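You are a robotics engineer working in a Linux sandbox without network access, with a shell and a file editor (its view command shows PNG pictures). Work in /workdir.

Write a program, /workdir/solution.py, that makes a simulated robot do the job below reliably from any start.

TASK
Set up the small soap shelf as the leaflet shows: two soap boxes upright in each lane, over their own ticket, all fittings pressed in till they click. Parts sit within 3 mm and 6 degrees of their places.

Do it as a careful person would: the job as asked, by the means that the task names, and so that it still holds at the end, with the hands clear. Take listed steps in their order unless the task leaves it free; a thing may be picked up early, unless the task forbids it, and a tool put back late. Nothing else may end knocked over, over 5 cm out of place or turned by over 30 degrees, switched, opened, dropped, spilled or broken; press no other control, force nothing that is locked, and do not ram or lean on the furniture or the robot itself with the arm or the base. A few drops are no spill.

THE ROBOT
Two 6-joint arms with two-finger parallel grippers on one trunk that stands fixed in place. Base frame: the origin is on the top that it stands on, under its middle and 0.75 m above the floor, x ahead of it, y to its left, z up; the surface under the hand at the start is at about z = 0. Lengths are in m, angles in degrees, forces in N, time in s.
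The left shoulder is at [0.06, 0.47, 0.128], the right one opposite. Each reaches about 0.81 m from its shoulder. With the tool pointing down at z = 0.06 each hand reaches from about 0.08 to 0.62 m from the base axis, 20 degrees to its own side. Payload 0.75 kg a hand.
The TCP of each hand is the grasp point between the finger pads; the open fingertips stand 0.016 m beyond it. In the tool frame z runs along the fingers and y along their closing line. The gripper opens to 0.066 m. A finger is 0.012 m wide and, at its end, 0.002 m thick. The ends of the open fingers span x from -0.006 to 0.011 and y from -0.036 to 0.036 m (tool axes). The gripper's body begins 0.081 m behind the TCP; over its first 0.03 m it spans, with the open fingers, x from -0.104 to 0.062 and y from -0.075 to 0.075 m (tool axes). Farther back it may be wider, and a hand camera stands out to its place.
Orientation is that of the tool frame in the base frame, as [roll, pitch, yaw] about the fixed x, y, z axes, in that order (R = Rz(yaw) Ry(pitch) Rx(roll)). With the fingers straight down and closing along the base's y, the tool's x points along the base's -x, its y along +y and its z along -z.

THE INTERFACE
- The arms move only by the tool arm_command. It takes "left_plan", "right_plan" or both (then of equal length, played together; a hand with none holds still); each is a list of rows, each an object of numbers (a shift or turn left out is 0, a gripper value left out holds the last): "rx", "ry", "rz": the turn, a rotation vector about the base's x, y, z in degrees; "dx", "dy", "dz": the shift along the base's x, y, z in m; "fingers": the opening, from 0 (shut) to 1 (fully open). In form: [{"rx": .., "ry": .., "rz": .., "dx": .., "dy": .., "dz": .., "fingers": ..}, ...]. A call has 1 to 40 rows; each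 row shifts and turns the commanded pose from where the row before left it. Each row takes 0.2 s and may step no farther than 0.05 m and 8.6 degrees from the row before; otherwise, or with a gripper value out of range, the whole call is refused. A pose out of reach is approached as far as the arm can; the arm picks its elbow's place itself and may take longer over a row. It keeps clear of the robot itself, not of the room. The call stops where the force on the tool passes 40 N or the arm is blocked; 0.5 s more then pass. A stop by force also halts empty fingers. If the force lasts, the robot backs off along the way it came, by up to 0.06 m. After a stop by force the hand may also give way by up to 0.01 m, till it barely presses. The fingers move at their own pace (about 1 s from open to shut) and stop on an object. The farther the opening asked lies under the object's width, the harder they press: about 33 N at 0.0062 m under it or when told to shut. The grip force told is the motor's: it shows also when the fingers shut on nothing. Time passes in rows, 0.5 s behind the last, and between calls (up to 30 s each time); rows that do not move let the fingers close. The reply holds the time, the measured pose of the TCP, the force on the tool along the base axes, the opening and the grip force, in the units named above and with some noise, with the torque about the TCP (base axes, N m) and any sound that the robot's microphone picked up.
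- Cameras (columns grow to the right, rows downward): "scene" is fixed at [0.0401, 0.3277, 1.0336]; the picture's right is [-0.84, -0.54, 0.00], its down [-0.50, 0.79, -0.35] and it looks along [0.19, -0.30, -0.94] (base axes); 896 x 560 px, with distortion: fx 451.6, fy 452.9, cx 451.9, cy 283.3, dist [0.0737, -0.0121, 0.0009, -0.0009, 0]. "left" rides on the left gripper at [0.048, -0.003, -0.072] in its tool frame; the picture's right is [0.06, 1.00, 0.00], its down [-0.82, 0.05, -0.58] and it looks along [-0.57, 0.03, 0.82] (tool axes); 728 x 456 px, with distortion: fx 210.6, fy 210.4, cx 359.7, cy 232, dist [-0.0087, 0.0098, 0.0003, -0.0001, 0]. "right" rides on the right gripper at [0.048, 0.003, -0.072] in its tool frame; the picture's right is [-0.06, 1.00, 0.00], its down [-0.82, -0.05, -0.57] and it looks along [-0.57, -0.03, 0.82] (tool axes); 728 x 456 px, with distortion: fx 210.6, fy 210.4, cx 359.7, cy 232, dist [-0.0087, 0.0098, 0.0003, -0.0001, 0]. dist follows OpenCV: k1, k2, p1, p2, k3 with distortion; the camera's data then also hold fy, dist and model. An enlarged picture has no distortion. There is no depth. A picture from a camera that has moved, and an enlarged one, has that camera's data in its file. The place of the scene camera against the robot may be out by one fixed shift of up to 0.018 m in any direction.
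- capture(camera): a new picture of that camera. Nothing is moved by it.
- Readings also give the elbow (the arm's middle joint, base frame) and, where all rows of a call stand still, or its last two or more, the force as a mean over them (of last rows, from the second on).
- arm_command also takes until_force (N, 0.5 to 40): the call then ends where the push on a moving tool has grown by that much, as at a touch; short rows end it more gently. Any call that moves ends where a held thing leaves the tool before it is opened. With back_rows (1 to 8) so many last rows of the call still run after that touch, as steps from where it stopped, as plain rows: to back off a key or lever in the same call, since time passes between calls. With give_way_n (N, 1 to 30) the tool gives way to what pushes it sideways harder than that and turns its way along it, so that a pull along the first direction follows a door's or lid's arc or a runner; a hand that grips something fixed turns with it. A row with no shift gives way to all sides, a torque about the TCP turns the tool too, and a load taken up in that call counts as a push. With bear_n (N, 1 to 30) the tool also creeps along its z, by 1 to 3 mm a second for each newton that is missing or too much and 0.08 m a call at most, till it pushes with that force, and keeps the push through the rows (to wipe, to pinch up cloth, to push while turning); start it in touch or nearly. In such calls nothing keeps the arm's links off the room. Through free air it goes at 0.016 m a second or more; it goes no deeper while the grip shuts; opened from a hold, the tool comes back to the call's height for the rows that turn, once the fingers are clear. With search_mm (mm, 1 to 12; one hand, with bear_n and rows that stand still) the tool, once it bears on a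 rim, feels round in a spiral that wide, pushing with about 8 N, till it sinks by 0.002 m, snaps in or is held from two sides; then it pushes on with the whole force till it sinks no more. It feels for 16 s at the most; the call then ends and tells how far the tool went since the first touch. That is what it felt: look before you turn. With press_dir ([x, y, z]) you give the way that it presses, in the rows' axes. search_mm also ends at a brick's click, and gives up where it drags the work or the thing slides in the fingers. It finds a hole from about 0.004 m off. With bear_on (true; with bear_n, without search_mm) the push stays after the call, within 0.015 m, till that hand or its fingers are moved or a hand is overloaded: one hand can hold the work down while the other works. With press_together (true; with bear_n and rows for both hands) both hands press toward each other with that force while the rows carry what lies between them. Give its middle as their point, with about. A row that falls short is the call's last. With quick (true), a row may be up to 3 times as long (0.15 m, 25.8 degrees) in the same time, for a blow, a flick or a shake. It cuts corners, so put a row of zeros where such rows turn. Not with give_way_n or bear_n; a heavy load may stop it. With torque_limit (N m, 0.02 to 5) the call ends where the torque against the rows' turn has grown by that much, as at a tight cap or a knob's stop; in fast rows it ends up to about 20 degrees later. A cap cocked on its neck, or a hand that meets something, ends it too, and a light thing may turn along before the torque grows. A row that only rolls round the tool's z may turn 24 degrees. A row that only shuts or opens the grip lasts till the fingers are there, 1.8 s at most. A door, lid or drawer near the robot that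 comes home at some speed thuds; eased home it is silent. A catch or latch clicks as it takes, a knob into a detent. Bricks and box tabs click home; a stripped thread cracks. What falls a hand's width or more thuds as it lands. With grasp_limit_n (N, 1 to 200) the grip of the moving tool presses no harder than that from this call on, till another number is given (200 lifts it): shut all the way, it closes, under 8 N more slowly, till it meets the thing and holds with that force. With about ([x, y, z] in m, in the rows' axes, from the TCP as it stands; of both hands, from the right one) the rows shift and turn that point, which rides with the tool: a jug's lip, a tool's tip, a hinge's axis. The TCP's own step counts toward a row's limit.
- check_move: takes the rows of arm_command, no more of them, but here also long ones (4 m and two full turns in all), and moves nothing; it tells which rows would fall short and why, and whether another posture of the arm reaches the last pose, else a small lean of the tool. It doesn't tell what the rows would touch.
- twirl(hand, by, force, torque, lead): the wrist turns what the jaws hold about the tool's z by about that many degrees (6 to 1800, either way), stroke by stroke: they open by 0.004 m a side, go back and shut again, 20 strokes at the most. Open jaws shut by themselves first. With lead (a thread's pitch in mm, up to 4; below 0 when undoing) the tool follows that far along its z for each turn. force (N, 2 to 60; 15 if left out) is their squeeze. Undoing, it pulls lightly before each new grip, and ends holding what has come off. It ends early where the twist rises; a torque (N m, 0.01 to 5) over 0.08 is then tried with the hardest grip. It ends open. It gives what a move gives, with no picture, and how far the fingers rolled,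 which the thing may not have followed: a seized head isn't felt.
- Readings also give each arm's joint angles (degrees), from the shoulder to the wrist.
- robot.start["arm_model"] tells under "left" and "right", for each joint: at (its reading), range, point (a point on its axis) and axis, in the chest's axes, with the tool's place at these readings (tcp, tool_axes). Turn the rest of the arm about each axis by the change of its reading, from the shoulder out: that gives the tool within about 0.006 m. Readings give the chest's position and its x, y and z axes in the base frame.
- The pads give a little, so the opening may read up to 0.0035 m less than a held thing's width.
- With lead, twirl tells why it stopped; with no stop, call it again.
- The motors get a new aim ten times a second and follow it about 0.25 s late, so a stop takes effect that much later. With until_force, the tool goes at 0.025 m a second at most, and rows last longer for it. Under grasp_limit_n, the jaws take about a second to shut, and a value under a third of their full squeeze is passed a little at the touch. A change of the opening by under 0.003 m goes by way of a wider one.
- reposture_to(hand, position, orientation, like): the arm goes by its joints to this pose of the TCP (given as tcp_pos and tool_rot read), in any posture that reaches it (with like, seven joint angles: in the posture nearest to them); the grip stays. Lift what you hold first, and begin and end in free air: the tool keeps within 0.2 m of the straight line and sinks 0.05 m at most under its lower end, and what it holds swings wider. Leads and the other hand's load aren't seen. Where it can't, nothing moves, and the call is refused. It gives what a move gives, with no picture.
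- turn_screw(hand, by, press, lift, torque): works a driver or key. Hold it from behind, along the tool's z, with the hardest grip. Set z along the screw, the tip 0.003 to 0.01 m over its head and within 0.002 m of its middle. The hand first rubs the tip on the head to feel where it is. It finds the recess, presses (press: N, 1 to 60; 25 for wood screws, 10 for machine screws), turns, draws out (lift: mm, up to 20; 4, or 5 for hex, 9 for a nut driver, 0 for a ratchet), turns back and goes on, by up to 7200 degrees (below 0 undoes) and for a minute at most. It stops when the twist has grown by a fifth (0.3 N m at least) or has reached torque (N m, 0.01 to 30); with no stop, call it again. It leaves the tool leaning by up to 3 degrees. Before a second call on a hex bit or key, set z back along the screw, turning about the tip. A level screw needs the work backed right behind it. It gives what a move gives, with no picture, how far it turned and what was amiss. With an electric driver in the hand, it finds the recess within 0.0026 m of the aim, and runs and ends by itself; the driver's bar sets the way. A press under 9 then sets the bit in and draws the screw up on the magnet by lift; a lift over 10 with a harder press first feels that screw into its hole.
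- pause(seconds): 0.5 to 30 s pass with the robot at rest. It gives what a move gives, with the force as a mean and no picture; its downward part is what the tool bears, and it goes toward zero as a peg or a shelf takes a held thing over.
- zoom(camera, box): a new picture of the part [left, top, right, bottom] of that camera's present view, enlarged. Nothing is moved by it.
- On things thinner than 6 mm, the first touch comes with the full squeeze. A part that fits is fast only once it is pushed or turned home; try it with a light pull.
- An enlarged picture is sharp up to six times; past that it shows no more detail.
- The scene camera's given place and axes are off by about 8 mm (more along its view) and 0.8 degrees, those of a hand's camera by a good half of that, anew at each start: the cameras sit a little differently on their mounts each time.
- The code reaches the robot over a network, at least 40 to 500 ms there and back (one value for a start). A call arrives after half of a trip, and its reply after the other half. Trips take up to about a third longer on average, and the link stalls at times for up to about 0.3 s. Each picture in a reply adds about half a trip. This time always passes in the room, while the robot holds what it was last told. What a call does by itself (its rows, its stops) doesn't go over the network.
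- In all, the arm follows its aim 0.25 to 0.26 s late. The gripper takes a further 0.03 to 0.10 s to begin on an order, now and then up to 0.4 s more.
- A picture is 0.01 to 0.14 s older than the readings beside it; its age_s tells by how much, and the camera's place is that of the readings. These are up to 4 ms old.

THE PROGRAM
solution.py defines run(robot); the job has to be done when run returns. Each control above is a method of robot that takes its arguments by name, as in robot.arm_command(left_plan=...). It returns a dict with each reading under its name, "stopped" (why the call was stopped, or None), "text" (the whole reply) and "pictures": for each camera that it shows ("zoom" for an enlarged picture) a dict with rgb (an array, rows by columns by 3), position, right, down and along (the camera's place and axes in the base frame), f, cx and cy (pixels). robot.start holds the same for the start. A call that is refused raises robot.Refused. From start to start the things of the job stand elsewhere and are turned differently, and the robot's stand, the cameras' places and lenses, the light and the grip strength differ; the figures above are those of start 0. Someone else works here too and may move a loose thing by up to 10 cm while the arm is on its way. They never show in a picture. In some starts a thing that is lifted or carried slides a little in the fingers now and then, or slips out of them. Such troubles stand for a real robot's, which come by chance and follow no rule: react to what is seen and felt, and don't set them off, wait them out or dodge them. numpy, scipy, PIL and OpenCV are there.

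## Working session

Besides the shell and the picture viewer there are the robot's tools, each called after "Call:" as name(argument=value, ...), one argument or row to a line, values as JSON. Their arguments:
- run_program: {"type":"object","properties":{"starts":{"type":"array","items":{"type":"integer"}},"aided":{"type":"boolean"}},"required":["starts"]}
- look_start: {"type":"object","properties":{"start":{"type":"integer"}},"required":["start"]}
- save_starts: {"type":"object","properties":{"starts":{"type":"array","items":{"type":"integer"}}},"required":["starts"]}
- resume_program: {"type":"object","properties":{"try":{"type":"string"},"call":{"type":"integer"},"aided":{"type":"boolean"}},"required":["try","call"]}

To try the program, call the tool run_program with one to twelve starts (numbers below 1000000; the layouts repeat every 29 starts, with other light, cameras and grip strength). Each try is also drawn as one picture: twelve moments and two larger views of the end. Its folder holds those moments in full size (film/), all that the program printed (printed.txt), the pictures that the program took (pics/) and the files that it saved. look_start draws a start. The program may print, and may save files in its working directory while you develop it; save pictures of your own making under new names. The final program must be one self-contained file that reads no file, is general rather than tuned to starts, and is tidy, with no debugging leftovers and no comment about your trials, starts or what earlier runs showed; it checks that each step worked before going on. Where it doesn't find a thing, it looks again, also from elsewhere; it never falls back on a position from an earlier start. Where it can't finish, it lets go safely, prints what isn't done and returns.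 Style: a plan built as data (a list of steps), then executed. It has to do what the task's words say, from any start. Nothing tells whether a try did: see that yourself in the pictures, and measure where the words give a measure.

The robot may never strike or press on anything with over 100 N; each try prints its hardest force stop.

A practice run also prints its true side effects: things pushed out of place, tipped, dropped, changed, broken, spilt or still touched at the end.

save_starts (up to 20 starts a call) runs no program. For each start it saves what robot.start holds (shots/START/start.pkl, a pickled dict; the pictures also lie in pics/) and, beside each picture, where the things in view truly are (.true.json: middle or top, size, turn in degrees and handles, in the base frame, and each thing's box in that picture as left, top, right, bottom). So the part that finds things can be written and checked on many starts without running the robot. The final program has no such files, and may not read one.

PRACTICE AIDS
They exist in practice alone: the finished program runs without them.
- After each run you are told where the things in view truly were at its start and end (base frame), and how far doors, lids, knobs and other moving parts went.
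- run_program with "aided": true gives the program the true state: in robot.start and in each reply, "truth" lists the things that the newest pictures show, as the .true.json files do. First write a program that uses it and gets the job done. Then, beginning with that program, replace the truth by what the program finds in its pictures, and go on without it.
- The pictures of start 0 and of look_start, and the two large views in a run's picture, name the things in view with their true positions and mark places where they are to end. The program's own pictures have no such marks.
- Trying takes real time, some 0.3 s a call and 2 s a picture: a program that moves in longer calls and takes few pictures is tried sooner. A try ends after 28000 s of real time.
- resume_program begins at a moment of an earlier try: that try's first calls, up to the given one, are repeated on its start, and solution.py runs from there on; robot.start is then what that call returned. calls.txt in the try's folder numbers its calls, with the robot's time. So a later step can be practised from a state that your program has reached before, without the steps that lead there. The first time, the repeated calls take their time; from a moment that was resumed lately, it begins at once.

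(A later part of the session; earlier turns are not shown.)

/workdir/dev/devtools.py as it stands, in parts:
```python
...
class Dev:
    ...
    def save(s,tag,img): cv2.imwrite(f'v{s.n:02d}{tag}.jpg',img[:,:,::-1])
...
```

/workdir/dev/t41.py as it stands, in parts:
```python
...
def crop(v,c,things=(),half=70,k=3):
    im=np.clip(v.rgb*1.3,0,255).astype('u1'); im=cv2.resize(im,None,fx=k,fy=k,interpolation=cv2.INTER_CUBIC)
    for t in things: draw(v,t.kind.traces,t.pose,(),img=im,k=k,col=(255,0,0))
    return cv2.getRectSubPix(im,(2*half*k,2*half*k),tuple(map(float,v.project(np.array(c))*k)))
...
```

View /workdir/runs/056_start92/film.png

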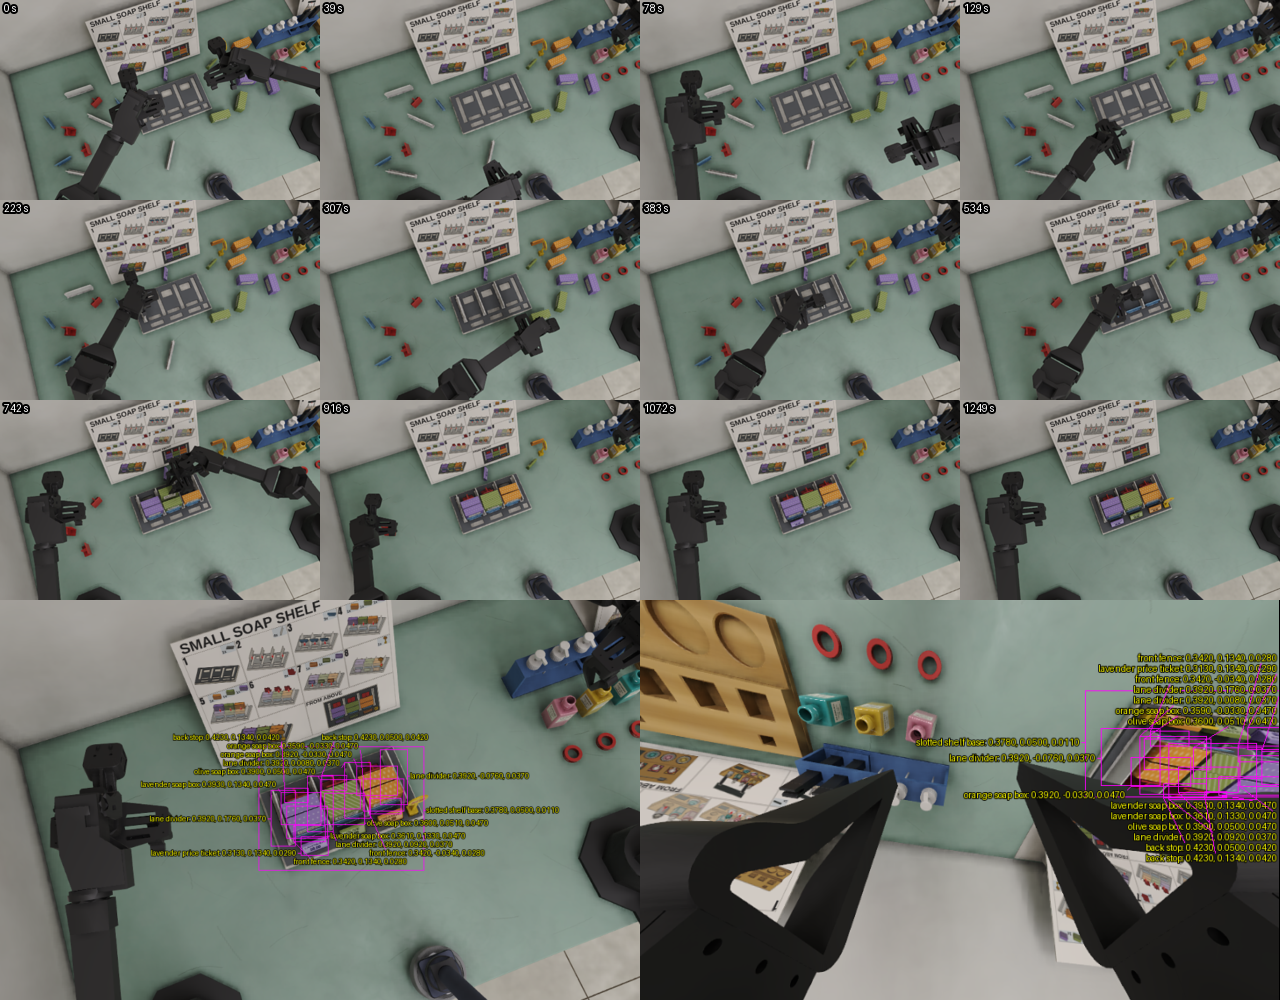

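```bash
cd /workdir; for s in 91 92 93 95 96 99 101 102 103 104; do cmp -s solution.py runs/056_start$s/solution.py && echo -n "same "; python3 -c "
from PIL import Image
import glob
print($s, Image.open('runs/056_start$s/film.png').size, Image.open(sorted(glob.glob('runs/056_start$s/film/*'))[-1]).size, len(glob.glob('runs/056_start$s/pics/*.png')))"; cat runs/056_start$s/printed.txt | tail -8; done
```

```text
same 91 (1280, 1000) (640, 400) 107
At the back stop at 84, 44.4 mm on the base: the back stop gives way instead of going in.
20 of 20 parts are in place.
same 92 (1280, 1000) (640, 400) 107
At the lavender box at -84, -18 mm on the base: stopped in row 1 (right hand): the held thing left the tool.
At the flag at 134.5, -64.7 mm on the base: the flag has met the rim of its slot.
20 of 20 parts are in place.
same 93 (1280, 1000) (640, 400) 103
At the lavender box at -84, -18 mm on the base: the lavender box has slid in the fingers.
20 of 20 parts are in place.
same 95 (1280, 1000) (640, 400) 105
20 of 20 parts are in place.
same 96 (1280, 1000) (640, 400) 105
At the front fence at -84, -36 mm on the base: the fingers did not close on the front fence.
20 of 20 parts are in place.
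same 99 (1280, 1000) (640, 400) 96
20 of 20 parts are in place.
same 101 (1280, 1000) (640, 400) 100
At the orange box at 84, -18 mm on the base: the orange box has slid in the fingers.
At the lavender box at -84, 13.5 mm on the base: the lavender box has slid in the fingers.
20 of 20 parts are in place.
same 102 (1280, 1000) (640, 400) 99
At the lavender box at -84, 13.5 mm on the base: the lavender box is not where it was.
20 of 20 parts are in place.
same 103 (1280, 1000) (640, 400) 98
20 of 20 parts are in place.
same 104 (1280, 1000) (640, 400) 102
20 of 20 parts are in place.
```

```bash
cd /workdir; ls runs/056_start92/pics | grep png | tail -8; python3 - <<'E'
from PIL import Image, ImageDraw
import glob, numpy as np, cv2
S=[91,92,93,95,96,99,101,102,103,104]
M=Image.new('RGB',(4*400,3*300))
for i,s in enumerate(S):
    im=Image.open(sorted(glob.glob(f'runs/056_start{s}/film/*'))[-1]).convert('RGB')
    a=np.array(im); h=cv2.cvtColor(a,cv2.COLOR_RGB2HSV)
    m=((h[...,0]>120)&(h[...,0]<145)&(h[...,1]>60)&(h[...,2]>90)).astype(np.uint8)
    n,l,st,c=cv2.connectedComponentsWithStats(cv2.morphologyEx(m,cv2.MORPH_CLOSE,np.ones((5,5))))
    k=1+np.argmax(st[1:,4]); x,y=c[k]
    cr=im.crop((int(x-70),int(y-90),int(x+150),int(y+75))).resize((400,300),Image.LANCZOS)
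    ImageDraw.Draw(cr).text((4,4),str(s),fill=(255,255,0))
    M.paste(cr,((i%4)*400,(i//4)*300))
M.save('/tmp/ends056.png')
E
```

```text
679_right.png
689_right.png
701_right.png
710_right.png
718_right.png
726_right.png
728_right.png
730_right.png
```

View /tmp/ends056.png

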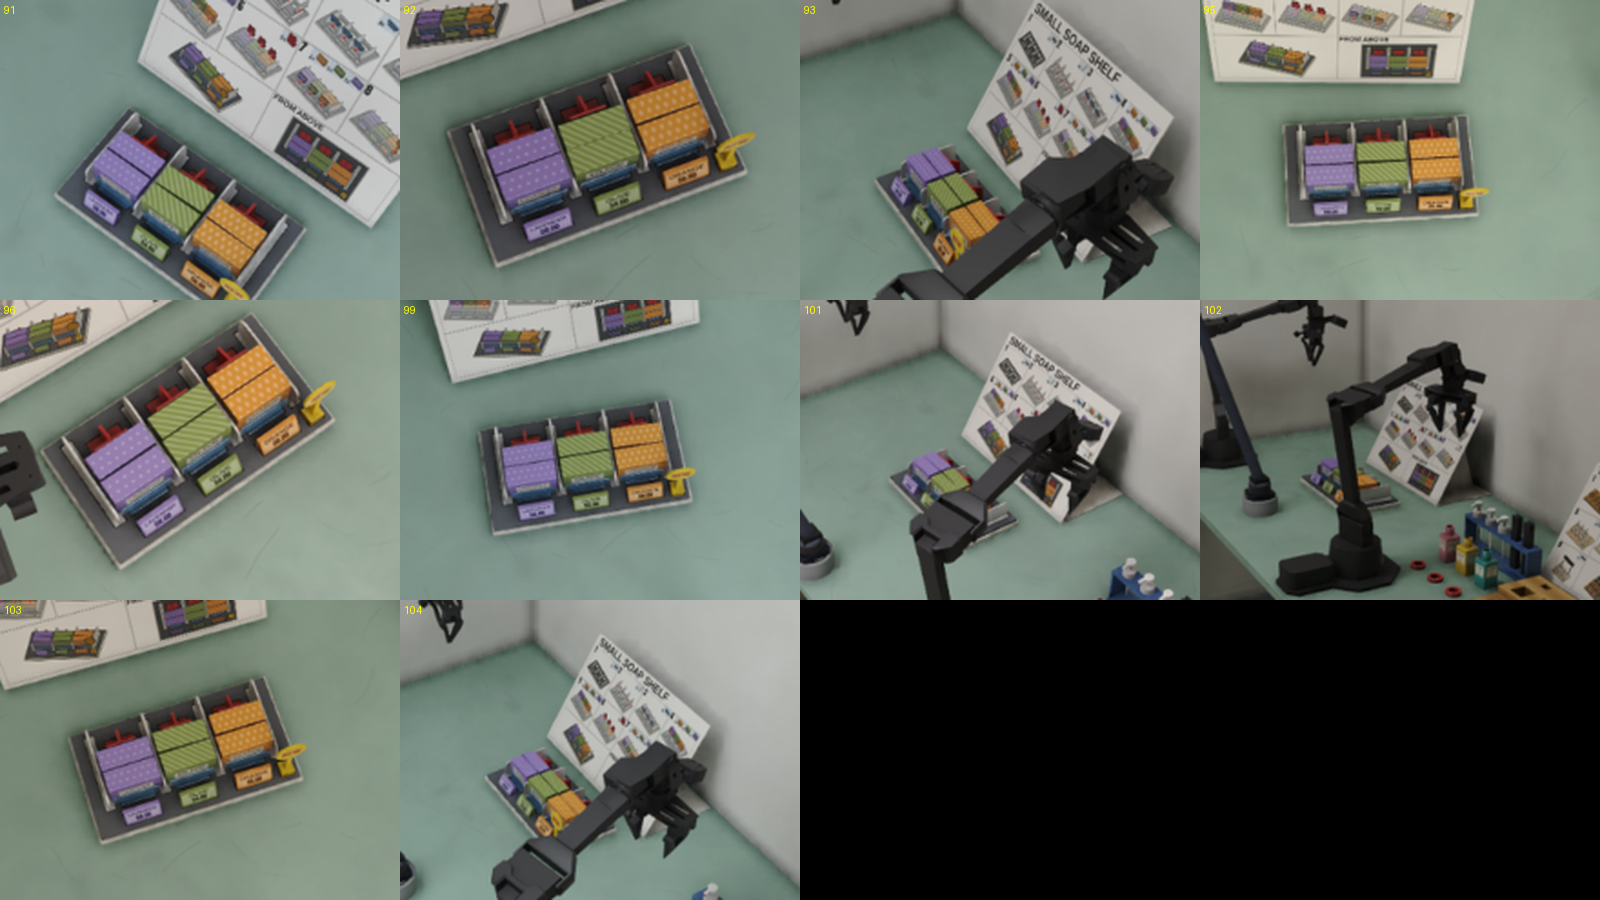

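```bash
cd /workdir; python3 - <<'E'
from PIL import Image, ImageDraw
import glob
S=[93,101,102,104]
M=Image.new('RGB',(2*728,4*400))
for i,s in enumerate(S):
    fs=sorted(glob.glob(f'runs/056_start{s}/pics/*.png'), key=lambda f:int(f.split('/')[-1].split('_')[0]))
    for j,f in enumerate(fs[-2:]):
        im=Image.open(f).convert('RGB'); print(f, im.size)
        im=im.crop((0,0,728,400))
        ImageDraw.Draw(im).text((4,4),f,fill=(255,255,0))
        M.paste(im,(j*728,i*400))
M.save('/tmp/ends056b.png')
E
```

```text
runs/056_start93/pics/699_right.png (728, 456)
runs/056_start93/pics/701_right.png (728, 456)
runs/056_start101/pics/647_right.png (728, 456)
runs/056_start101/pics/649_right.png (728, 456)
runs/056_start102/pics/646_right.png (728, 456)
runs/056_start102/pics/648_right.png (728, 456)
runs/056_start104/pics/727_right.png (728, 456)
runs/056_start104/pics/729_right.png (728, 456)
```

View /tmp/ends056b.png

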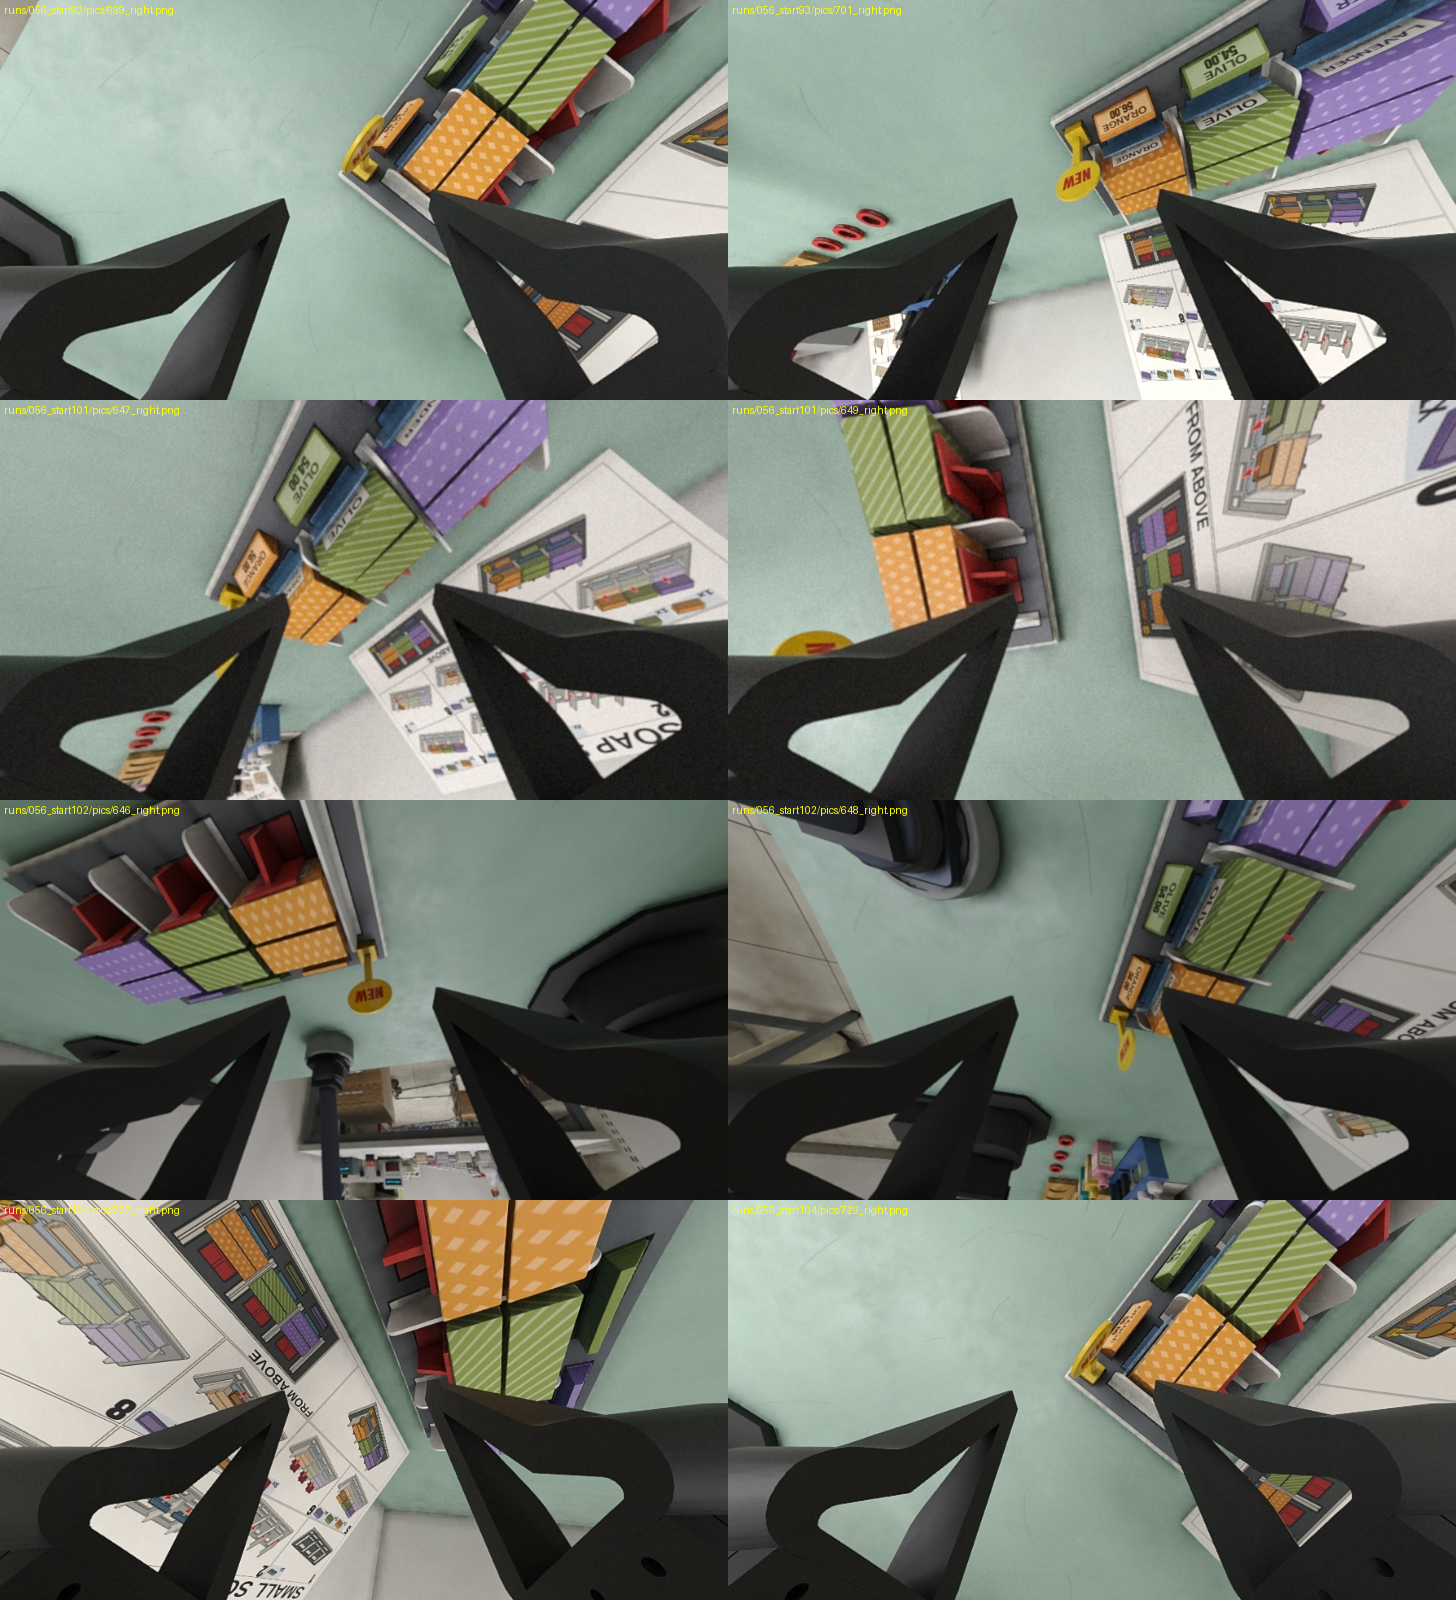

